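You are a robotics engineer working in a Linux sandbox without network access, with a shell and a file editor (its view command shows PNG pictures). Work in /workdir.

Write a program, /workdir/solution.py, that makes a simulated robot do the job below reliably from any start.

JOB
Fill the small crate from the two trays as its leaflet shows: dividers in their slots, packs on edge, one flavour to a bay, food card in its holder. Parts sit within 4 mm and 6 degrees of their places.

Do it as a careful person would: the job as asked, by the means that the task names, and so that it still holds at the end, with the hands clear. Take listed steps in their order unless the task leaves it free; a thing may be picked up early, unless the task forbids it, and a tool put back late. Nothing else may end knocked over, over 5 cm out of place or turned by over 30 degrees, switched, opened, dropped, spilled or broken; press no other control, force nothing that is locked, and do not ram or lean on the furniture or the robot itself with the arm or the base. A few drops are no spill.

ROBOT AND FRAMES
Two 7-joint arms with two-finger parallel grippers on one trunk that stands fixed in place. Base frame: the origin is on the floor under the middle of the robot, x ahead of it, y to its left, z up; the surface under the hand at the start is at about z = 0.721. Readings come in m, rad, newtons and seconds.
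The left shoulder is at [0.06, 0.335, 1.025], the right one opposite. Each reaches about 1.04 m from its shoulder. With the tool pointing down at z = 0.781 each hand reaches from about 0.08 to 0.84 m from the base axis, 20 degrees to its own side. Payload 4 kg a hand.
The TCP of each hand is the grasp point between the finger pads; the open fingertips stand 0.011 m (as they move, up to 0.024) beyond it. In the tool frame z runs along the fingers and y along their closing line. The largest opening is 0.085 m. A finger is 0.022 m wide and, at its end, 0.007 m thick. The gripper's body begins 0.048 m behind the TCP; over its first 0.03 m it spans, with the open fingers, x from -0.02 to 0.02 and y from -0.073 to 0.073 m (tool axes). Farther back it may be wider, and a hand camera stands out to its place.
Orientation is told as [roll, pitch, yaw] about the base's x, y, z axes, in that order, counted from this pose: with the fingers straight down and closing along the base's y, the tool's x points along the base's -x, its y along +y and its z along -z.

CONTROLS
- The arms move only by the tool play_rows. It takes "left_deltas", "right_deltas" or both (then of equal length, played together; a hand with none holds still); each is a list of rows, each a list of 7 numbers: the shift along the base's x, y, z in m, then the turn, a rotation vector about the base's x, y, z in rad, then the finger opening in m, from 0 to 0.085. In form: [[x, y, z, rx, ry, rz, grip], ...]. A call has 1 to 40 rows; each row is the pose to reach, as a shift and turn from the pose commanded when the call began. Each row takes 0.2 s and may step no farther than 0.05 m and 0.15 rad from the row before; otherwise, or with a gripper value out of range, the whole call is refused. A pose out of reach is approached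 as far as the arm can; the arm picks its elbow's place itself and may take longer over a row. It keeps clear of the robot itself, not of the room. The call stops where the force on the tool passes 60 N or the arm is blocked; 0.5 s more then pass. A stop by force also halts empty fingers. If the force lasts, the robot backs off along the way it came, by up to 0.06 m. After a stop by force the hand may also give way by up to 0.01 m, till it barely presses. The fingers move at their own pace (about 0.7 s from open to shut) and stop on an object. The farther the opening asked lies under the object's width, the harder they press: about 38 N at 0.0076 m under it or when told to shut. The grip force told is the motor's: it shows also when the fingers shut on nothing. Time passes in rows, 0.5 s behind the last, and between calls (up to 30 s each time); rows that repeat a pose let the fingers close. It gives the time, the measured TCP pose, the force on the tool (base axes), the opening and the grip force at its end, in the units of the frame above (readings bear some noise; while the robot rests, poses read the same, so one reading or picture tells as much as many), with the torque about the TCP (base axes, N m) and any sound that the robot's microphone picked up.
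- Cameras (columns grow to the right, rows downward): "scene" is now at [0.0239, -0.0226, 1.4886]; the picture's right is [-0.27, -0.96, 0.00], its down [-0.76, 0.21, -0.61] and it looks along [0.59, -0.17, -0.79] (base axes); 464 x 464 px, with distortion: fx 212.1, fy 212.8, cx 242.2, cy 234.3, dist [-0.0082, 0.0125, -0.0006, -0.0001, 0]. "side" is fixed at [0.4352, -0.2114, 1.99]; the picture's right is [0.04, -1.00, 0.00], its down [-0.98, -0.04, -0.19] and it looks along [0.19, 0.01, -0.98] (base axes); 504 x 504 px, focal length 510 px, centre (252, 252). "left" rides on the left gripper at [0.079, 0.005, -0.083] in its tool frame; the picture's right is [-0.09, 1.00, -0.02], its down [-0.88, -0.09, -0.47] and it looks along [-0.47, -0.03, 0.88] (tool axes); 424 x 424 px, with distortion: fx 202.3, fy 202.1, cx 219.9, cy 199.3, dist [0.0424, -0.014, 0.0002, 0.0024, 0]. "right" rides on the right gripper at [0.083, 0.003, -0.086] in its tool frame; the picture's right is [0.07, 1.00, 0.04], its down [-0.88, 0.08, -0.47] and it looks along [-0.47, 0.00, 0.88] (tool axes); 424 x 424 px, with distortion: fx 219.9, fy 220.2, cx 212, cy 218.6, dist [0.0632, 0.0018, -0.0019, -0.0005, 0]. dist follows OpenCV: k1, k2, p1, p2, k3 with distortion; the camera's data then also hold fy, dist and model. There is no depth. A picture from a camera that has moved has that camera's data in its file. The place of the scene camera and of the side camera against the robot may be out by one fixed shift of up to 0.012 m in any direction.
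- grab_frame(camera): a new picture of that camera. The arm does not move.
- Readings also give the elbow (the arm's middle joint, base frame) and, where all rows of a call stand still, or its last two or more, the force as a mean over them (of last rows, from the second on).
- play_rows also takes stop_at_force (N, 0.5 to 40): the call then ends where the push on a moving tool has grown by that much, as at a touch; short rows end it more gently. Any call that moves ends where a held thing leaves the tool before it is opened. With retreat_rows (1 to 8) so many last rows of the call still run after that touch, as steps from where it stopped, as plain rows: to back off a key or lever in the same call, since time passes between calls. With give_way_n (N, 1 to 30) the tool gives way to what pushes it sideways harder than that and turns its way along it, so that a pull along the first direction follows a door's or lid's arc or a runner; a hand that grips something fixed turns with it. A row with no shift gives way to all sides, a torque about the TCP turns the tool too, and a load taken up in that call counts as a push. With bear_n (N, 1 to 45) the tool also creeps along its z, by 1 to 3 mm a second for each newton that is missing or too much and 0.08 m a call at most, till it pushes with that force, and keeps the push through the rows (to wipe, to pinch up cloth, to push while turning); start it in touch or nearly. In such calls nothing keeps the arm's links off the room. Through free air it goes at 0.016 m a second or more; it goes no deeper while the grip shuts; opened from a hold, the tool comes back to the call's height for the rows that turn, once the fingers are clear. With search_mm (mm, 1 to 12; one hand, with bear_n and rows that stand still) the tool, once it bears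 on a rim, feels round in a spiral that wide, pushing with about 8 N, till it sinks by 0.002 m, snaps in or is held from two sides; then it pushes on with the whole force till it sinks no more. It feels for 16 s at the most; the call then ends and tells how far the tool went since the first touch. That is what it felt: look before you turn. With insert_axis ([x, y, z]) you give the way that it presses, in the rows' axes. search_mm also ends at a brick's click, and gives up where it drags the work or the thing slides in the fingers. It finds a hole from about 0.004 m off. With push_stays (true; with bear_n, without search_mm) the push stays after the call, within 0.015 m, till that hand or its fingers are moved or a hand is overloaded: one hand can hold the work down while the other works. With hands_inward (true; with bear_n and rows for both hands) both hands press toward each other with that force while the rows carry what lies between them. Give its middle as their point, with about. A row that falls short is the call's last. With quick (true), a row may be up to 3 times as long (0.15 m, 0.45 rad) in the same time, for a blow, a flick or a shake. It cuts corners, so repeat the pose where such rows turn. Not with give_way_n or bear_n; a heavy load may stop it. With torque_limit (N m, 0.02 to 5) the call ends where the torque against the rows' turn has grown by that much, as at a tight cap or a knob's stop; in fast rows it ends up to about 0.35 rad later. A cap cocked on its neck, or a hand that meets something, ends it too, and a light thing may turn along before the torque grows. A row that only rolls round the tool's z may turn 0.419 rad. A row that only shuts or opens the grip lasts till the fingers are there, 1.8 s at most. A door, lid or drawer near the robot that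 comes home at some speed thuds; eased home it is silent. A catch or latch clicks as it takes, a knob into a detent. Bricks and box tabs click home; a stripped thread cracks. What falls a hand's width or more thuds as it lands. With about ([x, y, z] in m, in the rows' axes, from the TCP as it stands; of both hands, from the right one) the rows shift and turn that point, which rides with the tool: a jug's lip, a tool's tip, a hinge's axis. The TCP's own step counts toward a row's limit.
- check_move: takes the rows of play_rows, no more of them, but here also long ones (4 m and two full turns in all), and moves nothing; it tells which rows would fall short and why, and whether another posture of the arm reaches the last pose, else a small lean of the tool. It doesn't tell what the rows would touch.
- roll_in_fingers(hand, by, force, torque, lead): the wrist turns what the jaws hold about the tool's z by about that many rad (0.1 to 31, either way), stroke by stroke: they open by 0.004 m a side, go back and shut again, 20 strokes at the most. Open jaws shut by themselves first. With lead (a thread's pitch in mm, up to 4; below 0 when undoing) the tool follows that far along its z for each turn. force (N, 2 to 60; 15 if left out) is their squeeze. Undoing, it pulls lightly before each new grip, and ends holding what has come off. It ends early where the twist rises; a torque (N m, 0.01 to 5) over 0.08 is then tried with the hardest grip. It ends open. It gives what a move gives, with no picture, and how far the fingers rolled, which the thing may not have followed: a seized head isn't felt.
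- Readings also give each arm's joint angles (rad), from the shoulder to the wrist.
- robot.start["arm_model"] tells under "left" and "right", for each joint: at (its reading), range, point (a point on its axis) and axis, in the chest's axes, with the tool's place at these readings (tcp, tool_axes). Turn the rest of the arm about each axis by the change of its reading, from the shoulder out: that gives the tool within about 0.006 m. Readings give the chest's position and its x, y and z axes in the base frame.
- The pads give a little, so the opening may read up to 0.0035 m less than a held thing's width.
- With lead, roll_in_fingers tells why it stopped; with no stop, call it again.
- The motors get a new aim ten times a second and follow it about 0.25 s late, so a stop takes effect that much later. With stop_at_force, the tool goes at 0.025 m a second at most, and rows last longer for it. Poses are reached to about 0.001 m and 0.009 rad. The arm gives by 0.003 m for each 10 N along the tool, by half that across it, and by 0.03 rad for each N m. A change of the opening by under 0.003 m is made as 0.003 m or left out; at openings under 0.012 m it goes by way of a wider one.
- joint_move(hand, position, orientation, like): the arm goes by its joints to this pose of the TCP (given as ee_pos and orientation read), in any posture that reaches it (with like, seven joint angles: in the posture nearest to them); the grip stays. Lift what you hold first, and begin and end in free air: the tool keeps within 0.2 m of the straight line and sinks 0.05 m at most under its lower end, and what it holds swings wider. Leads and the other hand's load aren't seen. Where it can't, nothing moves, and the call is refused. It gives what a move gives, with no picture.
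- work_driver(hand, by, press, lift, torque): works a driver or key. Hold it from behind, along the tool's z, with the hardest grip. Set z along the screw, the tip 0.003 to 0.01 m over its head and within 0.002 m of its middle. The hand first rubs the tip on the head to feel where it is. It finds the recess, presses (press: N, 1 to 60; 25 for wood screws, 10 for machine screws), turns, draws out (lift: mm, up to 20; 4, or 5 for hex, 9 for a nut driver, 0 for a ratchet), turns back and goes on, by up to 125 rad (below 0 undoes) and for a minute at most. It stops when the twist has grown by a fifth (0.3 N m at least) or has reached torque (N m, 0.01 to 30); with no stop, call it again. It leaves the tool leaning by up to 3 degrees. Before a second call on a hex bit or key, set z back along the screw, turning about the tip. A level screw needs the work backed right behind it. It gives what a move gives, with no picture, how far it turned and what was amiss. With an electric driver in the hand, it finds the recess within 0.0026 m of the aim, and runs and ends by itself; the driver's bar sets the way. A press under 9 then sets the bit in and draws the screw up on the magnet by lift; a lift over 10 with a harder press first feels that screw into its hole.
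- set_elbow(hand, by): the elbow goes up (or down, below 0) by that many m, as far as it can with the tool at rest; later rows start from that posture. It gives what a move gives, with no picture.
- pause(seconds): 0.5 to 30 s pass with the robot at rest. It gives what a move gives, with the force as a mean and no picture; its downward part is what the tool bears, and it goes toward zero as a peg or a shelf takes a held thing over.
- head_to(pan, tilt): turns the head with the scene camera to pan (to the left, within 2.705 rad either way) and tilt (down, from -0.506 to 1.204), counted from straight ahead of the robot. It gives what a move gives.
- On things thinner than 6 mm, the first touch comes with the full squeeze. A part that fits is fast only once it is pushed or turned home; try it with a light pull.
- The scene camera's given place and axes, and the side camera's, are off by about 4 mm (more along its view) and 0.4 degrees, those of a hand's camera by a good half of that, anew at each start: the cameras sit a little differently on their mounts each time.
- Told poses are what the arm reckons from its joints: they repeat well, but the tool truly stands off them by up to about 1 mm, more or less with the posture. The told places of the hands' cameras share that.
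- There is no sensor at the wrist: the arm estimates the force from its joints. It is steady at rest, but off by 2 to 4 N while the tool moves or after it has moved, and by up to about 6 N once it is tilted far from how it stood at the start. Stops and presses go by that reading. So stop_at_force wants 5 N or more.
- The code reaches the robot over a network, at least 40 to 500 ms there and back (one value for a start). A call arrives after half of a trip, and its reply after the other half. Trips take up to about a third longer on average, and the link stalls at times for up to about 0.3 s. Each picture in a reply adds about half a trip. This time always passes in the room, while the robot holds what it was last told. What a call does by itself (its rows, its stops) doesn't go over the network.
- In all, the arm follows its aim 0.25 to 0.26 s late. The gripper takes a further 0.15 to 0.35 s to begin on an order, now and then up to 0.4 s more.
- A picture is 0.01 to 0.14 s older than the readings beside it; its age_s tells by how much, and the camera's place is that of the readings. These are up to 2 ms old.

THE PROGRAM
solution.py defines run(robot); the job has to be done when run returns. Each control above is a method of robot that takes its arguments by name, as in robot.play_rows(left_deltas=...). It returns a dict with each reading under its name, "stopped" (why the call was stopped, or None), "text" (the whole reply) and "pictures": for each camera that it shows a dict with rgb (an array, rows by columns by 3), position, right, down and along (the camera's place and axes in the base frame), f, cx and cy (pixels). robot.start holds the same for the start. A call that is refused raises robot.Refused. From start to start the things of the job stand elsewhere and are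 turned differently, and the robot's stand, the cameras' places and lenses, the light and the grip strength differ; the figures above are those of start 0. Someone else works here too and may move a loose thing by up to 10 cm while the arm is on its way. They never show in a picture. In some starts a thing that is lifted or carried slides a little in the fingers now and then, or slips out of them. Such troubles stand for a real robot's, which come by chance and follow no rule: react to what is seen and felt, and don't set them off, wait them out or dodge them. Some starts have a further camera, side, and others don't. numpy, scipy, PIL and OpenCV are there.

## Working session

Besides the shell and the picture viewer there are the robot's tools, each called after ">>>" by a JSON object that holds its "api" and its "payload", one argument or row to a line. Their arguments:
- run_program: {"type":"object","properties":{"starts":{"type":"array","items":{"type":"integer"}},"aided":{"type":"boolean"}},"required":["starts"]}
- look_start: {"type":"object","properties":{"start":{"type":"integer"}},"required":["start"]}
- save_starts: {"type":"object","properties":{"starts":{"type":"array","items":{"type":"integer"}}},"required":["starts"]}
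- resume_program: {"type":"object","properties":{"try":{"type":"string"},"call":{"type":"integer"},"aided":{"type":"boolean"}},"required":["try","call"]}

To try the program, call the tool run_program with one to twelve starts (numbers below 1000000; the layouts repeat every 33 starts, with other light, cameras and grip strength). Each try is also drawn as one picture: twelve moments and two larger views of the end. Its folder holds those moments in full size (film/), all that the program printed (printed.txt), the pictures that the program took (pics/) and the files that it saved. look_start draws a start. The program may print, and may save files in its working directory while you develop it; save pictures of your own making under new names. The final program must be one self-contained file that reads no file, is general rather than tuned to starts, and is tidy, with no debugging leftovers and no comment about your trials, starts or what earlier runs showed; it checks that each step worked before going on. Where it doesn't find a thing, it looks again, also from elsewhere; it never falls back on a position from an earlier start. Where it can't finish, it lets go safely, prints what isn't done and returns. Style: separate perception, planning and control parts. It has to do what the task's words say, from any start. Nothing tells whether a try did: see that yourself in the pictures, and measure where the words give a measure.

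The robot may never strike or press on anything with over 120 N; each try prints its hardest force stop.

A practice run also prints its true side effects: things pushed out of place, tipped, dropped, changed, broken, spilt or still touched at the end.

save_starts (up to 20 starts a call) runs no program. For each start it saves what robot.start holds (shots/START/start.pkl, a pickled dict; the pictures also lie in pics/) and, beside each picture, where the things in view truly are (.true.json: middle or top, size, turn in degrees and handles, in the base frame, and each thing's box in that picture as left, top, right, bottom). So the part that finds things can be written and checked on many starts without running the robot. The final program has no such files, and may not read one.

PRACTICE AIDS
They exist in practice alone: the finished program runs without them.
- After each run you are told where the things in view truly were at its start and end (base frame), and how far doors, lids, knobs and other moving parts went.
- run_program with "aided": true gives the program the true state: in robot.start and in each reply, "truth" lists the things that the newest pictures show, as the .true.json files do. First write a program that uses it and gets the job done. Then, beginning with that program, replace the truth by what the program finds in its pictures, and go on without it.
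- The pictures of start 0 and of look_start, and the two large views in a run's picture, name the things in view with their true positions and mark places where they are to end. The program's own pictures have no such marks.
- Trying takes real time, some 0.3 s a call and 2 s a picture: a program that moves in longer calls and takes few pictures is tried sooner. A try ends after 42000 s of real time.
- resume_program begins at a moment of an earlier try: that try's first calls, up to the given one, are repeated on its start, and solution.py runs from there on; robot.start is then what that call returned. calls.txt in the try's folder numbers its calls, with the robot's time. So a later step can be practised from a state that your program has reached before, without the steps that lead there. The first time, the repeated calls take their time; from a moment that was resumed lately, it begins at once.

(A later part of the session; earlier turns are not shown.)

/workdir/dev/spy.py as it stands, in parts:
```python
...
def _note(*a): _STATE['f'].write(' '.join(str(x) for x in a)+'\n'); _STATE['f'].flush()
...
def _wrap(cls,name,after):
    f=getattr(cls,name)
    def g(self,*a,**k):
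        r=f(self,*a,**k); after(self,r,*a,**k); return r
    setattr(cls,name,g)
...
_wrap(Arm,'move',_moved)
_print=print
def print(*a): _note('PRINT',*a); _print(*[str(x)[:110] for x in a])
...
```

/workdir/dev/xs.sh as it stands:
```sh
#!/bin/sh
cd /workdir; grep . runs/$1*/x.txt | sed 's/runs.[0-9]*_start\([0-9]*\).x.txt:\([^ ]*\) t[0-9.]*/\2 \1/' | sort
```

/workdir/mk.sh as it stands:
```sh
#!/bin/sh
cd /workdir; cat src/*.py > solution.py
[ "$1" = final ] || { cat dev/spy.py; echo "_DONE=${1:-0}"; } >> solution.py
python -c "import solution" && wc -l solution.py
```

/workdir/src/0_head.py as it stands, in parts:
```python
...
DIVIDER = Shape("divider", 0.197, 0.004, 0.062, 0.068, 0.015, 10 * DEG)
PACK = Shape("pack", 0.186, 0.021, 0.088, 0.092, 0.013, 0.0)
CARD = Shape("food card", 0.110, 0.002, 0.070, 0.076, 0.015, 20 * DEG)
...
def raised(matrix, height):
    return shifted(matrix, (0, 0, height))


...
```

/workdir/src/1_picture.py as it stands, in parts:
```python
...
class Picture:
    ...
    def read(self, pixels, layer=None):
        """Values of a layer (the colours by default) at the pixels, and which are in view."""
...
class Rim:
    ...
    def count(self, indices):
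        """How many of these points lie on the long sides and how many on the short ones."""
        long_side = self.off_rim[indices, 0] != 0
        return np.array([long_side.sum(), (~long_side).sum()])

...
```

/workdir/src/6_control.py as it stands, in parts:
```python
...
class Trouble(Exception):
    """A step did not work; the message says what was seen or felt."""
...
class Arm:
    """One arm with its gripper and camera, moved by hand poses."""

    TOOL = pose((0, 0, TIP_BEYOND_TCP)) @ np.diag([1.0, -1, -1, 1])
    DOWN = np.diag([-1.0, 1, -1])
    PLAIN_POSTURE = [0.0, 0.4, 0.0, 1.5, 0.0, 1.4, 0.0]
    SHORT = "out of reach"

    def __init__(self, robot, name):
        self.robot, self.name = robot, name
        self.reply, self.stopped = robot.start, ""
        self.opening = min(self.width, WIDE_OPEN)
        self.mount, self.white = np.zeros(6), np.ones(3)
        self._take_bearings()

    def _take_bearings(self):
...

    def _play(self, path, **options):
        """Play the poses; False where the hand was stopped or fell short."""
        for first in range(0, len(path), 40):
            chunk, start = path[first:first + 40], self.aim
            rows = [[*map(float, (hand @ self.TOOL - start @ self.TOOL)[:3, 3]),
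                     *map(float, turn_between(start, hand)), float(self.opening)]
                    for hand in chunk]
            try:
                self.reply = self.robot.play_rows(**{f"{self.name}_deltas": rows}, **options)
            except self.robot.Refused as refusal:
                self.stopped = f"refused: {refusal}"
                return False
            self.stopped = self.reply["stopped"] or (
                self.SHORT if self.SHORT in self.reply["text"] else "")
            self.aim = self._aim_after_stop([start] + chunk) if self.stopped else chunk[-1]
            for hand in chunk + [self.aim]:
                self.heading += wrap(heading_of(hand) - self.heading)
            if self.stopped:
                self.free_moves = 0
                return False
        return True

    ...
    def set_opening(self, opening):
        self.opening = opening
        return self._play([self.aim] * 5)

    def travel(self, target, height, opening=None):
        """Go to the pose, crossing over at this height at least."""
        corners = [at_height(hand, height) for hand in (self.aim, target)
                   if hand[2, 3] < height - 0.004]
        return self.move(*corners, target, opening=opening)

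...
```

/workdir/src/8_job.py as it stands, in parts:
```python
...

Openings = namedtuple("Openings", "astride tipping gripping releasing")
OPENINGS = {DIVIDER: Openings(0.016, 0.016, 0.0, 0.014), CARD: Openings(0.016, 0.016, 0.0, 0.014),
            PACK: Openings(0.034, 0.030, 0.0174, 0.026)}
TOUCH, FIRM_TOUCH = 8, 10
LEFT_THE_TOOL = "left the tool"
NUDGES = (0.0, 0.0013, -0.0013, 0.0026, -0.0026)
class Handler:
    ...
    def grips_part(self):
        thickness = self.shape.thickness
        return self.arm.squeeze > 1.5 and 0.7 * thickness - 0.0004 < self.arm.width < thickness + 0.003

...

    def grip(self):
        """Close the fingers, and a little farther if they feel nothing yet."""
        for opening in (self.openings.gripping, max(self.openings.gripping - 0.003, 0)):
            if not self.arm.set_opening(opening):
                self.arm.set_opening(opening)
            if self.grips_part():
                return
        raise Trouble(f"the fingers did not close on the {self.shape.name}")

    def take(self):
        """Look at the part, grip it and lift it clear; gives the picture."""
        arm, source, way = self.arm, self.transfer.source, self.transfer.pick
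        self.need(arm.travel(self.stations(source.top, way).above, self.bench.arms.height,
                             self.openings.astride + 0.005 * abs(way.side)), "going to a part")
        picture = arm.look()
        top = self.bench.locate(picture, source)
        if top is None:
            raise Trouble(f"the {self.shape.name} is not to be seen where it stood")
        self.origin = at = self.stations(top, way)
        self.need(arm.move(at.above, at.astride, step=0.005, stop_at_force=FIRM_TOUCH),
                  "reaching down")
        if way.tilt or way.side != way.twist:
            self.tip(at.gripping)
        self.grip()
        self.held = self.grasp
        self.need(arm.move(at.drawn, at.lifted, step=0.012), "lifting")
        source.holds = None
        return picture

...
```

>>> {"api": "run_program", "payload": {
  "starts": [134,137,120],
  "aided": true
}}

```text
start 134: the program ran to its end; ended at 689 s after 323 calls; force stops 0; side effects: order pandan broken; order vanilla broken; order orange broken; order orange broken; picture: runs/042_start134/film.png
truly, at the start (base frame, m): small blue crate middle [0.684, 0.119, 0.769], turned -83.0 degrees; card divider middle [0.516, 0.209, 0.756], turned -83.0 degrees; card divider middle [0.541, -0.006, 0.756], turned 97.0 degrees; card divider middle [0.487, 0.205, 0.756], turned -83.0 degrees; card divider middle [0.512, -0.009, 0.756], turned 97.0 degrees; food card middle [0.471, 0.095, 0.76], turned 97.0 degrees; vanilla tray pack middle [0.446, 0.439, 0.767], turned -83.0 degrees; strawberry tray pack middle [0.486, 0.444, 0.767], turned -83.0 degrees; pandan tray pack middle [0.526, 0.448, 0.767], turned -83.0 degrees; chocolate tray pack middle [0.566,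 0.453, 0.767], turned -83.0 degrees; strawberry tray pack middle [0.605, 0.457, 0.767], turned -83.0 degrees; orange tray pack middle [0.645, 0.462, 0.767], turned -83.0 degrees; vanilla tray pack middle [0.685, 0.467, 0.767], turned 97.0 degrees; pandan tray pack middle [0.725, 0.471, 0.767], turned 97.0 degrees; chocolate tray pack middle [0.644, -0.241, 0.767], turned 100.0 degrees; pandan tray pack middle [0.605, -0.249, 0.767], turned -78.0 degrees
truly, at the end (base frame, m): small blue crate middle [0.684, 0.119, 0.769], turned -83.0 degrees; card divider middle [0.516, 0.209, 0.756], turned -83.0 degrees; card divider middle [0.541, -0.006, 0.756], turned 97.0 degrees; card divider middle [0.487, 0.205, 0.756], turned -83.0 degrees; card divider middle [0.512, -0.009, 0.756], turned 97.0 degrees; food card middle [0.471, 0.095, 0.76], turned 97.0 degrees; vanilla tray pack middle [0.447, 0.439, 0.767], turned -84.0 degrees; strawberry tray pack middle [0.487, 0.444, 0.767], turned -83.0 degrees; pandan tray pack middle [0.526, 0.449, 0.767], turned -84.0 degrees; chocolate tray pack middle [0.566, 0.453, 0.767], turned -83.0 degrees; strawberry tray pack middle [0.605, 0.458, 0.767], turned -83.0 degrees; orange tray pack middle [0.645, 0.463, 0.767], turned -83.0 degrees; vanilla tray pack middle [0.685, 0.467, 0.767], turned 97.0 degrees; pandan tray pack middle [0.725, 0.471, 0.767], turned 97.0 degrees; chocolate tray pack middle [0.644, -0.241, 0.767], turned 101.0 degrees; pandan tray pack middle [0.606, -0.249, 0.767], turned -78.0 degrees

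start 137: the program ran to its end; ended at 796 s after 337 calls; force stops 0; side effects: order pandan broken; order pandan broken; order strawberry broken; picture: runs/042_start137/film.png
truly, at the start (base frame, m): small blue crate middle [0.7, 0.029, 0.779], turned -84.0 degrees; card divider middle [0.526, 0.133, 0.766], turned -82.0 degrees; card divider middle [0.554, -0.081, 0.766], turned 98.0 degrees; card divider middle [0.497, 0.129, 0.766], turned -82.0 degrees; card divider middle [0.525, -0.085, 0.766], turned 98.0 degrees; food card middle [0.475, 0.021, 0.77], turned 98.0 degrees; vanilla tray pack middle [0.451, 0.368, 0.777], turned -82.0 degrees; strawberry tray pack middle [0.491, 0.373, 0.777], turned -82.0 degrees; pandan tray pack middle [0.53, 0.379, 0.777], turned -82.0 degrees; chocolate tray pack middle [0.57, 0.385, 0.777], turned -82.0 degrees; strawberry tray pack middle [0.61, 0.39, 0.777], turned -82.0 degrees; orange tray pack middle [0.649, 0.396, 0.777], turned -82.0 degrees; vanilla tray pack middle [0.614, -0.321, 0.777], turned 98.0 degrees; pandan tray pack middle [0.728, 0.407, 0.777], turned 98.0 degrees; chocolate tray pack middle [0.733, -0.305, 0.777], turned 97.0 degrees; pandan tray pack middle [0.689, 0.401, 0.777], turned 98.0 degrees
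truly, at the end (base frame, m): small blue crate middle [0.7, 0.029, 0.779], turned -84.0 degrees; card divider middle [0.526, 0.133, 0.766], turned -82.0 degrees; card divider middle [0.554, -0.081, 0.766], turned 98.0 degrees; card divider middle [0.497, 0.129, 0.766], turned -82.0 degrees; card divider middle [0.525, -0.085, 0.766], turned 98.0 degrees; food card middle [0.475, 0.021, 0.77], turned 98.0 degrees; vanilla tray pack middle [0.451, 0.368, 0.777], turned -82.0 degrees; strawberry tray pack middle [0.491, 0.373, 0.777], turned -82.0 degrees; pandan tray pack middle [0.53, 0.379, 0.777], turned -82.0 degrees; chocolate tray pack middle [0.57, 0.384, 0.777], turned -82.0 degrees; strawberry tray pack middle [0.609, 0.39, 0.777], turned -82.0 degrees; orange tray pack middle [0.649, 0.396, 0.777], turned -82.0 degrees; vanilla tray pack middle [0.615, -0.32, 0.777], turned 98.0 degrees; pandan tray pack middle [0.728, 0.407, 0.777], turned 99.0 degrees; chocolate tray pack middle [0.734, -0.305, 0.777], turned 97.0 degrees; pandan tray pack middle [0.689, 0.401, 0.777], turned 98.0 degrees

start 120: the program ran to its end; ended at 674 s after 295 calls; force stops 0; side effects: order vanilla broken; order strawberry broken; picture: runs/042_start120/film.png
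truly, at the start (base frame, m): small blue crate middle [0.756, -0.208, 0.76], turned -100.0 degrees; card divider middle [0.62, -0.075, 0.747], turned -100.0 degrees; card divider middle [0.583, -0.288, 0.747], turned 80.0 degrees; card divider middle [0.592, -0.07, 0.747], turned -100.0 degrees; card divider middle [0.555, -0.283, 0.747], turned 80.0 degrees; food card middle [0.537, -0.164, 0.751], turned 80.0 degrees; vanilla tray pack middle [0.635, 0.249, 0.758], turned -108.0 degrees; strawberry tray pack middle [0.673, 0.237, 0.758], turned -108.0 degrees; pandan tray pack middle [0.711, 0.225, 0.758], turned -108.0 degrees; chocolate tray pack middle [0.749, 0.212, 0.758], turned -108.0 degrees; strawberry tray pack middle [0.788, 0.2, 0.758], turned -108.0 degrees; orange tray pack middle [0.826, 0.188, 0.758], turned -108.0 degrees; vanilla tray pack middle [0.512, -0.502, 0.758], turned -101.0 degrees; pandan tray pack middle [0.902, 0.162, 0.758], turned 72.0 degrees; chocolate tray pack middle [0.629, -0.528, 0.758], turned -103.0 degrees; pandan tray pack middle [0.59, -0.52, 0.758], turned -103.0 degrees
truly, at the end (base frame, m): small blue crate middle [0.756, -0.208, 0.76], turned -100.0 degrees; card divider middle [0.62, -0.075, 0.747], turned -100.0 degrees; card divider middle [0.583, -0.288, 0.747], turned 80.0 degrees; card divider middle [0.592, -0.07, 0.747], turned -100.0 degrees; card divider middle [0.555, -0.283, 0.747], turned 80.0 degrees; food card middle [0.537, -0.164, 0.751], turned 80.0 degrees; vanilla tray pack middle [0.635, 0.25, 0.758], turned -108.0 degrees; strawberry tray pack middle [0.673, 0.237, 0.758], turned -108.0 degrees; pandan tray pack middle [0.711, 0.225, 0.758], turned -108.0 degrees; chocolate tray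 pack middle [0.75, 0.212, 0.758], turned -108.0 degrees; strawberry tray pack middle [0.788, 0.2, 0.758], turned -108.0 degrees; orange tray pack middle [0.826, 0.188, 0.758], turned -108.0 degrees; vanilla tray pack middle [0.512, -0.502, 0.758], turned -101.0 degrees; pandan tray pack middle [0.902, 0.162, 0.758], turned 72.0 degrees; chocolate tray pack middle [0.629, -0.528, 0.758], turned -103.0 degrees; pandan tray pack middle [0.59, -0.52, 0.758], turned -103.0 degrees
```

```bash
cd /workdir && dev/xs.sh $(ls runs | tail -1 | cut -c1-3)
```

```text
E 120 pa l 19.7/9 6 5 5 5 5 4 5
E 120 pa r 20.3/6 7 8 10 5 7 6 8
E 134 or l 20.4/7 7 8 6 6 7 8 8
E 134 or r 20.4/6 20.0/0
E 134 st l 20.4/7 8 6 8 6 8 6 7
E 134 va r 20.4/7 8 6 7 7 8 7 8
E 137 or l 20.5/6 7 6 6 5 5 6 5
E 137 or r 20.5/8 8 7 9 6 5 4 4
E 137 st l 20.5/6 8 7 6 8 6 6 6
E 137 va r 20.5/8 6 8 5 8 6 8 4
J 120 st r 20.3/8 8 20.0/0
J 120 va l 20.3/7 5 7 8 5 7 7 19.1/0
J 120 va r 20.3/5 3 4 9 5 9 5 10
J 134 or r 19.2/0
J 134 pa l 20.0/8 8 8 8 8 20.0/0
J 134 va l 20.0/8 20.0/0
J 137 pa l 19.8/8 8 19.2/0
J 137 pa l 19.8/8 9 8 9 9 19.5/0
J 137 st r 19.8/10 6 8 8 19.5/0
K 120 or r 20.3/6 4 9 6 5 9 6 5
K 120 st l 20.3/5 5 9 6 5 8 6 9
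K 120 va r 20.3/5 9 5 9 6 9 6 5
K 134 pa l 20.4/5 5 8 5 5 8 5 4
K 134 pa r 20.4/4 4 4 20.0/1
K 134 st l 20.4/5 4 4 4 9 7 5 4
K 134 va l 20.4/5 9 5 4 9 5 5 4
K 137 pa l 20.5/6 5 5 4 9 6 5 5
K 137 st l 20.8/1
K 137 va l 20.5/5 5 8 19.8/0
K 137 va r 20.5/5 4 5 5 9 6 6 5
step 120 0.4:3.0 0.6:2.8 0.9:2.7 1.1:2.4 1.5:2.4 2.1:2.4
step 134 0.4:2.5 0.6:3.2 0.9:3.1 1.1:2.7 1.5:2.8 2.1:2.2
step 137 0.4:2.8 0.6:2.8 0.9:2.8 1.1:2.3 1.5:2.4 2.1:2.4
```

```bash
cd /workdir && cp -r src dev/src_v32 && cat dev/ed.py && python - <<'E'
def sub(f,a,b):
    s=open(f).read(); assert s.count(a)==1,(f,a,s.count(a)); open(f,'w').write(s.replace(a,b))
f='src/6_control.py'
sub(f,'''    def _play(self, path, **options):
        """Play the poses; False where the hand was stopped or fell short."""
''','''    def _play(self, path, openings=None, **options):
        """Play the poses; False where the hand was stopped or fell short."""
        openings = [self.opening] * len(path) if openings is None else openings
''')
sub(f,'''float(self.opening)]
                    for hand in chunk]''','''float(opening)]
                    for hand, opening in zip(chunk, openings[first:])]''')
sub(f,'''    def travel(self''','''    def close_gently(self, opening):
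        """Close on a thing that gives, easing off as the fingers arrive so they don't drive on.

        The hand bobs a little, since a row that stands still would wait for the fingers.
        """
        openings = opening + self.EASING
        self.opening = openings[-1]
        return self._play([raised(self.aim, 0.002), self.aim] * (len(openings) // 2), openings)

    def travel(self''')
sub(f,'''    SHORT = "out of reach"
''','''    EASING = np.array([0, 0, 4, 8, 12, 16, 19, 19]) * 0.0001
    SHORT = "out of reach"
''')
f='src/8_job.py'
sub(f,'''Openings = namedtuple("Openings", "astride tipping gripping releasing")
OPENINGS = {DIVIDER: Openings(0.016, 0.016, 0.0, 0.014), CARD: Openings(0.016, 0.016, 0.0, 0.014),
            PACK: Openings(0.034, 0.030, 0.0174, 0.026)}
TOUCH, FIRM_TOUCH = 8, 10
''','''Openings = namedtuple("Openings", "astride tipping releasing")
OPENINGS = {DIVIDER: Openings(0.016, 0.016, 0.014), CARD: Openings(0.016, 0.016, 0.014),
            PACK: Openings(0.034, 0.030, 0.026)}
PACK_GRIPS = (0.0183, 0.0177, 0.0171)
TOUCH, FIRM_TOUCH, SAFE_SQUEEZE = 8, 10, 3.7
''')
s=open(f).read(); a=s.index('    def grip(self):'); b=s.index('    def take(self):')
s=s[:a]+'''    def grip(self):
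        """Shut on card; on a pack close lightly, and afresh a little farther if that is too weak."""
        arm = self.arm
        if self.shape is not PACK:
            arm.set_opening(0.0)
        else:
            for attempt, opening in enumerate(PACK_GRIPS):
                if attempt:
                    arm.set_opening(self.openings.tipping)
                if arm.close_gently(opening) and arm.squeeze > SAFE_SQUEEZE:
                    break
        if not self.grips_part():
            raise Trouble(f"the fingers did not close on the {self.shape.name}")

'''+s[b:]
open(f,'w').write(s)
s=open('dev/spy.py').read()
s=s.replace("_print=print","_wrap(Arm,'close_gently',lambda s,r,o:_note('  grip %.1f: %.1f/%.1f'%(o*1e3,s.width*1e3,s.squeeze),'' if r else 'STOP'))\n_print=print")
open('dev/spy.py','w').write(s)
E
./mk.sh
```

```text
def sub(f,a,b):
    s=open(f).read(); assert s.count(a)==1,(f,a,s.count(a)); open(f,'w').write(s.replace(a,b))
def between(f,a,b,new):
    s=open(f).read(); i=s.index(a); j=s.index(b,i+1) if b else len(s); open(f,'w').write(s[:i]+new+s[j:])
1696 solution.py
```

>>> {"api": "run_program", "payload": {
  "starts": [118,120,134,137,200,203,207,211,216,222],
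  "aided": true
}}

```text
start 118: the program ran to its end; ended at 1043 s after 431 calls; force stops 0; side effects: none; picture: runs/043_start118/film.png
truly, at the start (base frame, m): small blue crate middle [0.766, -0.211, 0.762], turned -99.0 degrees; card divider middle [0.628, -0.08, 0.749], turned -99.0 degrees; card divider middle [0.594, -0.293, 0.749], turned 81.0 degrees; card divider middle [0.6, -0.075, 0.749], turned -99.0 degrees; card divider middle [0.566, -0.288, 0.749], turned 81.0 degrees; food card middle [0.564, -0.169, 0.753], turned 83.0 degrees; vanilla tray pack middle [0.624, 0.171, 0.76], turned -99.0 degrees; strawberry tray pack middle [0.664, 0.164, 0.76], turned -99.0 degrees; pandan tray pack middle [0.703, 0.158, 0.76], turned -99.0 degrees; chocolate tray pack middle [0.743, 0.151, 0.76], turned -99.0 degrees; strawberry tray pack middle [0.782, 0.145, 0.76], turned -99.0 degrees; orange tray pack middle [0.822, 0.138, 0.76], turned -99.0 degrees; vanilla tray pack middle [0.861, 0.131, 0.76], turned 81.0 degrees; pandan tray pack middle [0.9, 0.125, 0.76], turned 81.0 degrees; chocolate tray pack middle [0.543, -0.529, 0.76], turned 83.0 degrees; pandan tray pack middle [0.742, -0.552, 0.76], turned 83.0 degrees
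truly, at the end (base frame, m): small blue crate middle [0.766, -0.211, 0.762], turned -99.0 degrees; card divider middle [0.753, -0.327, 0.747], turned 171.0 degrees; card divider middle [0.777, -0.173, 0.747], turned -9.0 degrees; card divider middle [0.765, -0.25, 0.747], turned 171.0 degrees; card divider middle [0.79, -0.096, 0.747], turned -9.0 degrees; food card middle [0.655, -0.194, 0.799], turned 81.0 degrees; vanilla tray pack middle [0.772, -0.211, 0.76], turned 171.0 degrees; strawberry tray pack middle [0.796, -0.057, 0.76], turned 171.0 degrees; pandan tray pack middle [0.783, -0.134, 0.76], turned 171.0 degrees; chocolate tray pack middle [0.755, -0.312, 0.76], turned 171.0 degrees; strawberry tray pack middle [0.792, -0.081, 0.76], turned 171.0 degrees; orange tray pack middle [0.746, -0.365, 0.76], turned -9.0 degrees; vanilla tray pack middle [0.768, -0.235, 0.76], turned 170.0 degrees; pandan tray pack middle [0.78, -0.158, 0.76], turned -9.0 degrees; chocolate tray pack middle [0.763, -0.264, 0.76], turned -9.0 degrees; pandan tray pack middle [0.788, -0.111, 0.76], turned 171.0 degrees
vanilla pack 3: reaching down: stopped in row 13 (right hand): the force on the tool changed by as much as was
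The crate is filled.

start 120: the program ran to its end; ended at 2343 s after 910 calls; force stops 0; side effects: order pandan broken; picture: runs/043_start120/film.png
truly, at the start (base frame, m): small blue crate middle [0.756, -0.208, 0.76], turned -100.0 degrees; card divider middle [0.62, -0.075, 0.747], turned -100.0 degrees; card divider middle [0.583, -0.288, 0.747], turned 80.0 degrees; card divider middle [0.592, -0.07, 0.747], turned -100.0 degrees; card divider middle [0.555, -0.283, 0.747], turned 80.0 degrees; food card middle [0.537, -0.164, 0.751], turned 80.0 degrees; vanilla tray pack middle [0.635, 0.249, 0.758], turned -108.0 degrees; strawberry tray pack middle [0.673, 0.237, 0.758], turned -108.0 degrees; pandan tray pack middle [0.711, 0.225, 0.758], turned -108.0 degrees; chocolate tray pack middle [0.749, 0.212, 0.758], turned -108.0 degrees; strawberry tray pack middle [0.788, 0.2, 0.758], turned -108.0 degrees; orange tray pack middle [0.826, 0.188, 0.758], turned -108.0 degrees; vanilla tray pack middle [0.512, -0.502, 0.758], turned -101.0 degrees; pandan tray pack middle [0.902, 0.162, 0.758], turned 72.0 degrees; chocolate tray pack middle [0.629, -0.528, 0.758], turned -103.0 degrees; pandan tray pack middle [0.59, -0.52, 0.758], turned -103.0 degrees
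truly, at the end (base frame, m): small blue crate middle [0.757, -0.209, 0.76], turned -100.0 degrees; card divider middle [0.74, -0.325, 0.745], turned 170.0 degrees; card divider middle [0.769, -0.171, 0.745], turned -10.0 degrees; card divider middle [0.755, -0.247, 0.745], turned 170.0 degrees; card divider middle [0.783, -0.094, 0.745], turned -10.0 degrees; food card middle [0.646, -0.189, 0.797], turned 80.0 degrees; vanilla tray pack middle [0.757, -0.234, 0.758], turned 170.0 degrees; strawberry tray pack middle [0.789, -0.058, 0.758], turned 170.0 degrees; pandan tray pack middle [0.775, -0.132, 0.758], turned 170.0 degrees; chocolate tray pack middle [0.744, -0.31, 0.758], turned 170.0 degrees; strawberry tray pack middle [0.668, -0.538, 0.758], turned 77.0 degrees; orange tray pack middle [0.734, -0.364, 0.758], turned -10.0 degrees; vanilla tray pack middle [0.765, -0.186, 0.758], turned 170.0 degrees; pandan tray pack middle [0.886, 0.167, 0.756], turned 72.0 degrees; chocolate tray pack middle [0.752, -0.263, 0.758], turned 170.0 degrees; pandan tray pack middle [0.779, -0.11, 0.758], turned 170.0 degrees
strawberry pack 2: reaching down: stopped in row 13 (left hand): the force on the tool changed by as much as w
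strawberry pack 3: reaching down: stopped in row 13 (left hand): the force on the tool changed by as much as w
strawberry pack 3: reaching down: stopped in row 13 (left hand): the force on the tool changed by as much as w
strawberry pack 3: reaching down: stopped in row 13 (left hand): the force on the tool changed by as much as w
strawberry pack 3: reaching down: stopped in row 13 (left hand): the force on the tool changed by as much as w
pandan pack 3: the pack slipped out while lifting
pandan pack 3: the pack is not to be seen where it stood
pandan pack 3: no such part is seen within reach
pandan pack 3: no such part is seen within reach
Not in place: strawberry pack 3, pandan pack 3.

start 134: the program ran to its end; ended at 1977 s after 865 calls; force stops 0; side effects: order strawberry broken; picture: runs/043_start134/film.png
truly, at the start (base frame, m): small blue crate middle [0.684, 0.119, 0.769], turned -83.0 degrees; card divider middle [0.516, 0.209, 0.756], turned -83.0 degrees; card divider middle [0.541, -0.006, 0.756], turned 97.0 degrees; card divider middle [0.487, 0.205, 0.756], turned -83.0 degrees; card divider middle [0.512, -0.009, 0.756], turned 97.0 degrees; food card middle [0.471, 0.095, 0.76], turned 97.0 degrees; vanilla tray pack middle [0.446, 0.439, 0.767], turned -83.0 degrees; strawberry tray pack middle [0.486, 0.444, 0.767], turned -83.0 degrees; pandan tray pack middle [0.526, 0.448, 0.767], turned -83.0 degrees; chocolate tray pack middle [0.566, 0.453, 0.767], turned -83.0 degrees; strawberry tray pack middle [0.605, 0.457, 0.767], turned -83.0 degrees; orange tray pack middle [0.645, 0.462, 0.767], turned -83.0 degrees; vanilla tray pack middle [0.685, 0.467, 0.767], turned 97.0 degrees; pandan tray pack middle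 [0.725, 0.471, 0.767], turned 97.0 degrees; chocolate tray pack middle [0.644, -0.241, 0.767], turned 100.0 degrees; pandan tray pack middle [0.605, -0.249, 0.767], turned -78.0 degrees
truly, at the end (base frame, m): small blue crate middle [0.684, 0.119, 0.769], turned -83.0 degrees; card divider middle [0.685, 0.158, 0.754], turned -174.0 degrees; card divider middle [0.702, 0.004, 0.754], turned 7.0 degrees; card divider middle [0.676, 0.236, 0.754], turned -174.0 degrees; card divider middle [0.693, 0.082, 0.754], turned -174.0 degrees; food card middle [0.573, 0.107, 0.806], turned -83.0 degrees; vanilla tray pack middle [0.686, 0.144, 0.767], turned -174.0 degrees; strawberry tray pack middle [0.668, 0.299, 0.767], turned -173.0 degrees; pandan tray pack middle [0.677, 0.221, 0.767], turned -174.0 degrees; chocolate tray pack middle [0.696, 0.067, 0.767], turned -173.0 degrees; strawberry tray pack middle [0.605, 0.457, 0.767], turned -83.0 degrees; orange tray pack middle [0.708, -0.06, 0.767], turned -173.0 degrees; vanilla tray pack middle [0.688, 0.12, 0.767], turned 6.0 degrees; pandan tray pack middle [0.679, 0.198, 0.767], turned 6.0 degrees; chocolate tray pack middle [0.698, 0.042, 0.767], turned 6.0 degrees; pandan tray pack middle [0.683, 0.174, 0.767], turned -174.0 degrees
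strawberry pack 2: the fingers did not close on the pack
strawberry pack 2: the fingers did not close on the pack
strawberry pack 2: the fingers did not close on the pack
strawberry pack 2: the fingers did not close on the pack
strawberry pack 3: the fingers did not close on the pack
strawberry pack 3: the fingers did not close on the pack
strawberry pack 3: the fingers did not close on the pack
strawberry pack 3: the fingers did not close on the pack
Not in place: strawberry pack 2, strawberry pack 3.

start 137: the program ran to its end; ended at 2191 s after 860 calls; force stops 0; side effects: order strawberry broken; picture: runs/043_start137/film.png
truly, at the start (base frame, m): small blue crate middle [0.7, 0.029, 0.779], turned -84.0 degrees; card divider middle [0.526, 0.133, 0.766], turned -82.0 degrees; card divider middle [0.554, -0.081, 0.766], turned 98.0 degrees; card divider middle [0.497, 0.129, 0.766], turned -82.0 degrees; card divider middle [0.525, -0.085, 0.766], turned 98.0 degrees; food card middle [0.475, 0.021, 0.77], turned 98.0 degrees; vanilla tray pack middle [0.451, 0.368, 0.777], turned -82.0 degrees; strawberry tray pack middle [0.491, 0.373, 0.777], turned -82.0 degrees; pandan tray pack middle [0.53, 0.379, 0.777], turned -82.0 degrees; chocolate tray pack middle [0.57, 0.385, 0.777], turned -82.0 degrees; strawberry tray pack middle [0.61, 0.39, 0.777], turned -82.0 degrees; orange tray pack middle [0.649, 0.396, 0.777], turned -82.0 degrees; vanilla tray pack middle [0.614, -0.321, 0.777], turned 98.0 degrees; pandan tray pack middle [0.728, 0.407, 0.777], turned 98.0 degrees; chocolate tray pack middle [0.733, -0.305, 0.777], turned 97.0 degrees; pandan tray pack middle [0.689, 0.401, 0.777], turned 98.0 degrees
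truly, at the end (base frame, m): small blue crate middle [0.7, 0.029, 0.779], turned -84.0 degrees; card divider middle [0.701, 0.068, 0.764], turned -174.0 degrees; card divider middle [0.717, -0.087, 0.764], turned 6.0 degrees; card divider middle [0.692, 0.146, 0.764], turned -174.0 degrees; card divider middle [0.709, -0.01, 0.764], turned 6.0 degrees; food card middle [0.588, 0.017, 0.816], turned -84.0 degrees; vanilla tray pack middle [0.702, 0.053, 0.777], turned -174.0 degrees; strawberry tray pack middle [0.686, 0.209, 0.777], turned -174.0 degrees; pandan tray pack middle [0.693, 0.131, 0.777], turned -174.0 degrees; chocolate tray pack middle [0.709, -0.025, 0.777], turned -174.0 degrees; strawberry tray pack middle [0.609, 0.39, 0.777], turned -82.0 degrees; orange tray pack middle [0.724, -0.15, 0.777], turned -174.0 degrees; vanilla tray pack middle [0.705, 0.006, 0.777], turned 6.0 degrees; pandan tray pack middle [0.697, 0.083, 0.777], turned 6.0 degrees; chocolate tray pack middle [0.714, -0.072, 0.777], turned 6.0 degrees; pandan tray pack middle [0.696, 0.106, 0.777], turned 6.0 degrees
strawberry pack 2: the fingers did not close on the pack
strawberry pack 2: the fingers did not close on the pack
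strawberry pack 2: the fingers did not close on the pack
strawberry pack 2: the fingers did not close on the pack
strawberry pack 3: the fingers did not close on the pack
strawberry pack 3: the fingers did not close on the pack
strawberry pack 3: the fingers did not close on the pack
strawberry pack 3: the fingers did not close on the pack
Not in place: strawberry pack 2, strawberry pack 3.

start 200: the program ran to its end; ended at 1208 s after 469 calls; force stops 0; side effects: none; picture: runs/043_start200/film.png
truly, at the start (base frame, m): small blue crate middle [0.684, 0.12, 0.769], turned -83.0 degrees; card divider middle [0.516, 0.209, 0.756], turned -83.0 degrees; card divider middle [0.541, -0.006, 0.756], turned 97.0 degrees; card divider middle [0.487, 0.206, 0.756], turned -83.0 degrees; card divider middle [0.512, -0.009, 0.756], turned 97.0 degrees; food card middle [0.471, 0.095, 0.76], turned 97.0 degrees; vanilla tray pack middle [0.446, 0.439, 0.767], turned -83.0 degrees; strawberry tray pack middle [0.486, 0.444, 0.767], turned -83.0 degrees; pandan tray pack middle [0.526, 0.449, 0.767], turned -83.0 degrees; chocolate tray pack middle [0.565, 0.453, 0.767], turned -83.0 degrees; strawberry tray pack middle [0.605, 0.458, 0.767], turned -83.0 degrees; orange tray pack middle [0.645, 0.462, 0.767], turned -83.0 degrees; vanilla tray pack middle [0.685, 0.467, 0.767], turned 97.0 degrees; pandan tray pack middle [0.724, 0.471, 0.767], turned 97.0 degrees; chocolate tray pack middle [0.644, -0.241, 0.767], turned 100.0 degrees; pandan tray pack middle [0.605, -0.249, 0.767], turned -78.0 degrees
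truly, at the end (base frame, m): small blue crate middle [0.686, 0.119, 0.769], turned -83.0 degrees; card divider middle [0.686, 0.158, 0.754], turned -173.0 degrees; card divider middle [0.705, 0.004, 0.754], turned 7.0 degrees; card divider middle [0.677, 0.237, 0.754], turned -173.0 degrees; card divider middle [0.695, 0.081, 0.754], turned -173.0 degrees; food card middle [0.574, 0.106, 0.806], turned -83.0 degrees; vanilla tray pack middle [0.688, 0.144, 0.767], turned -173.0 degrees; strawberry tray pack middle [0.67, 0.3, 0.767], turned -173.0 degrees; pandan tray pack middle [0.678, 0.221, 0.767], turned -173.0 degrees; chocolate tray pack middle [0.696, 0.067, 0.767], turned -173.0 degrees; strawberry tray pack middle [0.672, 0.275, 0.767], turned -173.0 degrees; orange tray pack middle [0.711, -0.059, 0.767], turned -173.0 degrees; vanilla tray pack middle [0.69, 0.119, 0.767], turned 7.0 degrees; pandan tray pack middle [0.681, 0.198, 0.767], turned 7.0 degrees; chocolate tray pack middle [0.7, 0.042, 0.767], turned 7.0 degrees; pandan tray pack middle [0.684, 0.173, 0.767], turned -173.0 degrees
divider 3: the divider slipped out while lifting
pandan pack 3: reaching down: stopped in row 13 (right hand): the force on the tool changed by as much as was 
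pandan pack 3: reaching down: stopped in row 13 (right hand): the force on the tool changed by as much as was 
The crate is filled.

start 203: the program ran to its end; ended at 913 s after 362 calls; force stops 0; side effects: none; picture: runs/043_start203/film.png
truly, at the start (base frame, m): small blue crate middle [0.7, 0.029, 0.779], turned -84.0 degrees; card divider middle [0.526, 0.133, 0.766], turned -82.0 degrees; card divider middle [0.554, -0.081, 0.766], turned 98.0 degrees; card divider middle [0.497, 0.129, 0.766], turned -82.0 degrees; card divider middle [0.525, -0.085, 0.766], turned 98.0 degrees; food card middle [0.475, 0.021, 0.77], turned 98.0 degrees; vanilla tray pack middle [0.451, 0.368, 0.777], turned -82.0 degrees; strawberry tray pack middle [0.491, 0.373, 0.777], turned -82.0 degrees; pandan tray pack middle [0.53, 0.379, 0.777], turned -82.0 degrees; chocolate tray pack middle [0.57, 0.385, 0.777], turned -82.0 degrees; strawberry tray pack middle [0.61, 0.39, 0.777], turned -82.0 degrees; orange tray pack middle [0.649, 0.396, 0.777], turned -82.0 degrees; vanilla tray pack middle [0.614, -0.321, 0.777], turned 98.0 degrees; pandan tray pack middle [0.728, 0.407, 0.777], turned 98.0 degrees; chocolate tray pack middle [0.733, -0.305, 0.777], turned 97.0 degrees; pandan tray pack middle [0.689, 0.401, 0.777], turned 98.0 degrees
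truly, at the end (base frame, m): small blue crate middle [0.701, 0.029, 0.779], turned -84.0 degrees; card divider middle [0.703, 0.068, 0.764], turned -174.0 degrees; card divider middle [0.718, -0.087, 0.764], turned 6.0 degrees; card divider middle [0.695, 0.146, 0.764], turned -174.0 degrees; card divider middle [0.711, -0.009, 0.764], turned 6.0 degrees; food card middle [0.589, 0.018, 0.816], turned -84.0 degrees; vanilla tray pack middle [0.704, 0.054, 0.777], turned -174.0 degrees; strawberry tray pack middle [0.688, 0.209, 0.777], turned -174.0 degrees; pandan tray pack middle [0.696, 0.131, 0.777], turned -174.0 degrees; chocolate tray pack middle [0.711, -0.024, 0.777], turned -174.0 degrees; strawberry tray pack middle [0.69, 0.184, 0.777], turned -174.0 degrees; orange tray pack middle [0.724, -0.15, 0.777], turned -174.0 degrees; vanilla tray pack middle [0.708, 0.006, 0.777], turned 6.0 degrees; pandan tray pack middle [0.701, 0.083, 0.777], turned 6.0 degrees; chocolate tray pack middle [0.716, -0.072, 0.777], turned 6.0 degrees; pandan tray pack middle [0.699, 0.107, 0.777], turned 6.0 degrees
divider 4: the divider slipped out while lifting
vanilla pack 1: the pack slipped out while lifting
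The crate is filled.

start 207: the program ran to its end; ended at 836 s after 339 calls; force stops 0; side effects: order pandan broken; picture: runs/043_start207/film.png
truly, at the start (base frame, m): small blue crate middle [0.678, -0.008, 0.773], turned -86.0 degrees; card divider middle [0.515, 0.089, 0.76], turned -86.0 degrees; card divider middle [0.529, -0.126, 0.76], turned 94.0 degrees; card divider middle [0.486, 0.087, 0.76], turned -86.0 degrees; card divider middle [0.5, -0.128, 0.76], turned 94.0 degrees; food card middle [0.464, -0.022, 0.764], turned -86.0 degrees; vanilla tray pack middle [0.457, 0.323, 0.771], turned -86.0 degrees; strawberry tray pack middle [0.497, 0.326, 0.771], turned -86.0 degrees; pandan tray pack middle [0.537, 0.328, 0.771], turned -86.0 degrees; chocolate tray pack middle [0.577, 0.331, 0.771], turned -86.0 degrees; strawberry tray pack middle [0.617, 0.333, 0.771], turned -86.0 degrees; orange tray pack middle [0.657, 0.336, 0.771], turned -86.0 degrees; vanilla tray pack middle [0.739, -0.339, 0.771], turned -83.0 degrees; pandan tray pack middle [0.659, -0.349, 0.771], turned -83.0 degrees; chocolate tray pack middle [0.697, 0.338, 0.771], turned -87.0 degrees; pandan tray pack middle [0.54, -0.362, 0.771], turned -85.0 degrees
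truly, at the end (base frame, m): small blue crate middle [0.678, -0.008, 0.773], turned -86.0 degrees; card divider middle [0.691, -0.125, 0.758], turned -176.0 degrees; card divider middle [0.686, -0.048, 0.758], turned 4.0 degrees; card divider middle [0.676, 0.108, 0.758], turned -176.0 degrees; card divider middle [0.68, 0.031, 0.758], turned 4.0 degrees; food card middle [0.566, -0.017, 0.81], turned -86.0 degrees; vanilla tray pack middle [0.681, 0.016, 0.771], turned -176.0 degrees; strawberry tray pack middle [0.672, 0.172, 0.771], turned -177.0 degrees; pandan tray pack middle [0.676, 0.093, 0.771], turned -176.0 degrees; chocolate tray pack middle [0.689, -0.086, 0.771], turned -177.0 degrees; strawberry tray pack middle [0.674, 0.147, 0.771], turned -177.0 degrees; orange tray pack middle [0.692, -0.164, 0.771], turned -176.0 degrees; vanilla tray pack middle [0.685, -0.033, 0.771], turned -176.0 degrees; pandan tray pack middle [0.679, 0.045, 0.771], turned -177.0 degrees; chocolate tray pack middle [0.689, -0.11, 0.771], turned -176.0 degrees; pandan tray pack middle [0.678, 0.069, 0.771], turned -177.0 degrees
The crate is filled.

start 211: the program ran to its end; ended at 1058 s after 421 calls; force stops 0; side effects: none; picture: runs/043_start211/film.png
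truly, at the start (base frame, m): small blue crate middle [0.745, -0.075, 0.765], turned -93.0 degrees; card divider middle [0.594, 0.042, 0.752], turned -93.0 degrees; card divider middle [0.582, -0.173, 0.752], turned 87.0 degrees; card divider middle [0.565, 0.044, 0.752], turned -93.0 degrees; card divider middle [0.553, -0.172, 0.752], turned 87.0 degrees; food card middle [0.541, -0.059, 0.756], turned 85.0 degrees; vanilla tray pack middle [0.567, 0.333, 0.763], turned -100.0 degrees; strawberry tray pack middle [0.607, 0.326, 0.763], turned -100.0 degrees; pandan tray pack middle [0.646, 0.32, 0.763], turned -100.0 degrees; chocolate tray pack middle [0.686, 0.313, 0.763], turned -100.0 degrees; strawberry tray pack middle [0.725, 0.306, 0.763], turned -100.0 degrees; orange tray pack middle [0.765, 0.3, 0.763], turned -100.0 degrees; vanilla tray pack middle [0.598, -0.405, 0.763], turned 87.0 degrees; pandan tray pack middle [0.638, -0.407, 0.763], turned 87.0 degrees; chocolate tray pack middle [0.518, -0.402, 0.763], turned 88.0 degrees; pandan tray pack middle [0.717, -0.41, 0.763], turned -92.0 degrees
truly, at the end (base frame, m): small blue crate middle [0.745, -0.075, 0.765], turned -94.0 degrees; card divider middle [0.743, -0.192, 0.75], turned 176.0 degrees; card divider middle [0.748, -0.114, 0.75], turned -3.0 degrees; card divider middle [0.758, 0.041, 0.75], turned 176.0 degrees; card divider middle [0.752, -0.036, 0.75], turned -3.0 degrees; food card middle [0.633, -0.069, 0.802], turned 86.0 degrees; vanilla tray pack middle [0.747, -0.099, 0.763], turned 176.0 degrees; strawberry tray pack middle [0.76, 0.106, 0.763], turned 176.0 degrees; pandan tray pack middle [0.756, 0.027, 0.763], turned 177.0 degrees; chocolate tray pack middle [0.743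, -0.176, 0.763], turned 176.0 degrees; strawberry tray pack middle [0.759, 0.081, 0.763], turned 176.0 degrees; orange tray pack middle [0.739, -0.231, 0.763], turned 176.0 degrees; vanilla tray pack middle [0.751, -0.051, 0.763], turned -4.0 degrees; pandan tray pack middle [0.755, 0.003, 0.763], turned -4.0 degrees; chocolate tray pack middle [0.747, -0.129, 0.763], turned -4.0 degrees; pandan tray pack middle [0.752, -0.021, 0.763], turned 176.0 degrees
food card: the food card does not go down into its seat
The crate is filled.

start 216: the program ran to its end; ended at 818 s after 331 calls; force stops 0; side effects: none; picture: runs/043_start216/film.png
truly, at the start (base frame, m): small blue crate middle [0.657, -0.039, 0.775], turned -88.0 degrees; card divider middle [0.477, 0.058, 0.762], turned -87.0 degrees; card divider middle [0.49, -0.157, 0.762], turned 93.0 degrees; card divider middle [0.448, 0.056, 0.762], turned -87.0 degrees; card divider middle [0.461, -0.159, 0.762], turned 93.0 degrees; food card middle [0.426, -0.053, 0.766], turned 93.0 degrees; vanilla tray pack middle [0.412, 0.295, 0.773], turned -82.0 degrees; strawberry tray pack middle [0.452, 0.3, 0.773], turned -82.0 degrees; pandan tray pack middle [0.491, 0.306, 0.773], turned -82.0 degrees; chocolate tray pack middle [0.531, 0.311, 0.773], turned -82.0 degrees; strawberry tray pack middle [0.571, 0.317, 0.773], turned -82.0 degrees; orange tray pack middle [0.61, 0.322, 0.773], turned -82.0 degrees; vanilla tray pack middle [0.611, -0.385, 0.773], turned -89.0 degrees; pandan tray pack middle [0.731, -0.385, 0.773], turned -89.0 degrees; chocolate tray pack middle [0.531, -0.385, 0.773], turned -90.0 degrees; pandan tray pack middle [0.571, -0.385, 0.773], turned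 90.0 degrees
truly, at the end (base frame, m): small blue crate middle [0.657, -0.039, 0.775], turned -88.0 degrees; card divider middle [0.666, -0.155, 0.76], turned -178.0 degrees; card divider middle [0.663, -0.077, 0.76], turned 2.0 degrees; card divider middle [0.657, 0.079, 0.76], turned 2.0 degrees; card divider middle [0.661, 0.001, 0.76], turned 2.0 degrees; food card middle [0.544, -0.042, 0.812], turned 92.0 degrees; vanilla tray pack middle [0.661, -0.014, 0.773], turned -178.0 degrees; strawberry tray pack middle [0.654, 0.142, 0.773], turned -178.0 degrees; pandan tray pack middle [0.657, 0.064, 0.773], turned -178.0 degrees; chocolate tray pack middle [0.664, -0.115, 0.773], turned -178.0 degrees; strawberry tray pack middle [0.655, 0.117, 0.773], turned -178.0 degrees; orange tray pack middle [0.667, -0.194, 0.773], turned -178.0 degrees; vanilla tray pack middle [0.661, -0.039, 0.773], turned -178.0 degrees; pandan tray pack middle [0.659, 0.015, 0.773], turned -178.0 degrees; chocolate tray pack middle [0.662, -0.092, 0.773], turned -178.0 degrees; pandan tray pack middle [0.658, 0.04, 0.773], turned 2.0 degrees
The crate is filled.

start 222: the program ran to its end; ended at 1121 s after 418 calls; force stops 0; side effects: none; picture: runs/043_start222/film.png
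truly, at the start (base frame, m): small blue crate middle [0.699, -0.074, 0.779], turned -93.0 degrees; card divider middle [0.548, 0.043, 0.766], turned -93.0 degrees; card divider middle [0.536, -0.173, 0.766], turned 87.0 degrees; card divider middle [0.519, 0.044, 0.766], turned -93.0 degrees; card divider middle [0.507, -0.171, 0.766], turned 87.0 degrees; food card middle [0.484, -0.062, 0.77], turned 87.0 degrees; vanilla tray pack middle [0.523, 0.299, 0.777], turned -86.0 degrees; strawberry tray pack middle [0.563, 0.302, 0.777], turned -86.0 degrees; pandan tray pack middle [0.603, 0.305, 0.777], turned -86.0 degrees; chocolate tray pack middle [0.643, 0.307, 0.777], turned -86.0 degrees; strawberry tray pack middle [0.682, 0.31, 0.777], turned -86.0 degrees; orange tray pack middle [0.722, 0.312, 0.777], turned -86.0 degrees; vanilla tray pack middle [0.802, 0.319, 0.777], turned -86.0 degrees; pandan tray pack middle [0.762, 0.314, 0.777], turned -86.0 degrees; chocolate tray pack middle [0.605, -0.416, 0.777], turned 82.0 degrees; pandan tray pack middle [0.526, -0.405, 0.777], turned 82.0 degrees
truly, at the end (base frame, m): small blue crate middle [0.699, -0.074, 0.779], turned -93.0 degrees; card divider middle [0.698, -0.191, 0.764], turned 177.0 degrees; card divider middle [0.702, -0.113, 0.764], turned -3.0 degrees; card divider middle [0.71, 0.042, 0.764], turned 177.0 degrees; card divider middle [0.706, -0.035, 0.764], turned -3.0 degrees; food card middle [0.587, -0.068, 0.816], turned 87.0 degrees; vanilla tray pack middle [0.703, -0.075, 0.777], turned 177.0 degrees; strawberry tray pack middle [0.714, 0.105, 0.777], turned 177.0 degrees; pandan tray pack middle [0.709, 0.027, 0.777], turned 177.0 degrees; chocolate tray pack middle [0.698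, -0.177, 0.777], turned 177.0 degrees; strawberry tray pack middle [0.712, 0.081, 0.777], turned 177.0 degrees; orange tray pack middle [0.693, -0.256, 0.777], turned 177.0 degrees; vanilla tray pack middle [0.703, -0.099, 0.777], turned -3.0 degrees; pandan tray pack middle [0.707, -0.021, 0.777], turned -3.0 degrees; chocolate tray pack middle [0.699, -0.152, 0.777], turned -3.0 degrees; pandan tray pack middle [0.707, 0.003, 0.777], turned -3.0 degrees
strawberry pack 2: reaching down: stopped in row 13 (left hand): the force on the tool changed by as much as w
chocolate pack 2: the pack slipped out while lifting
The crate is filled.
```

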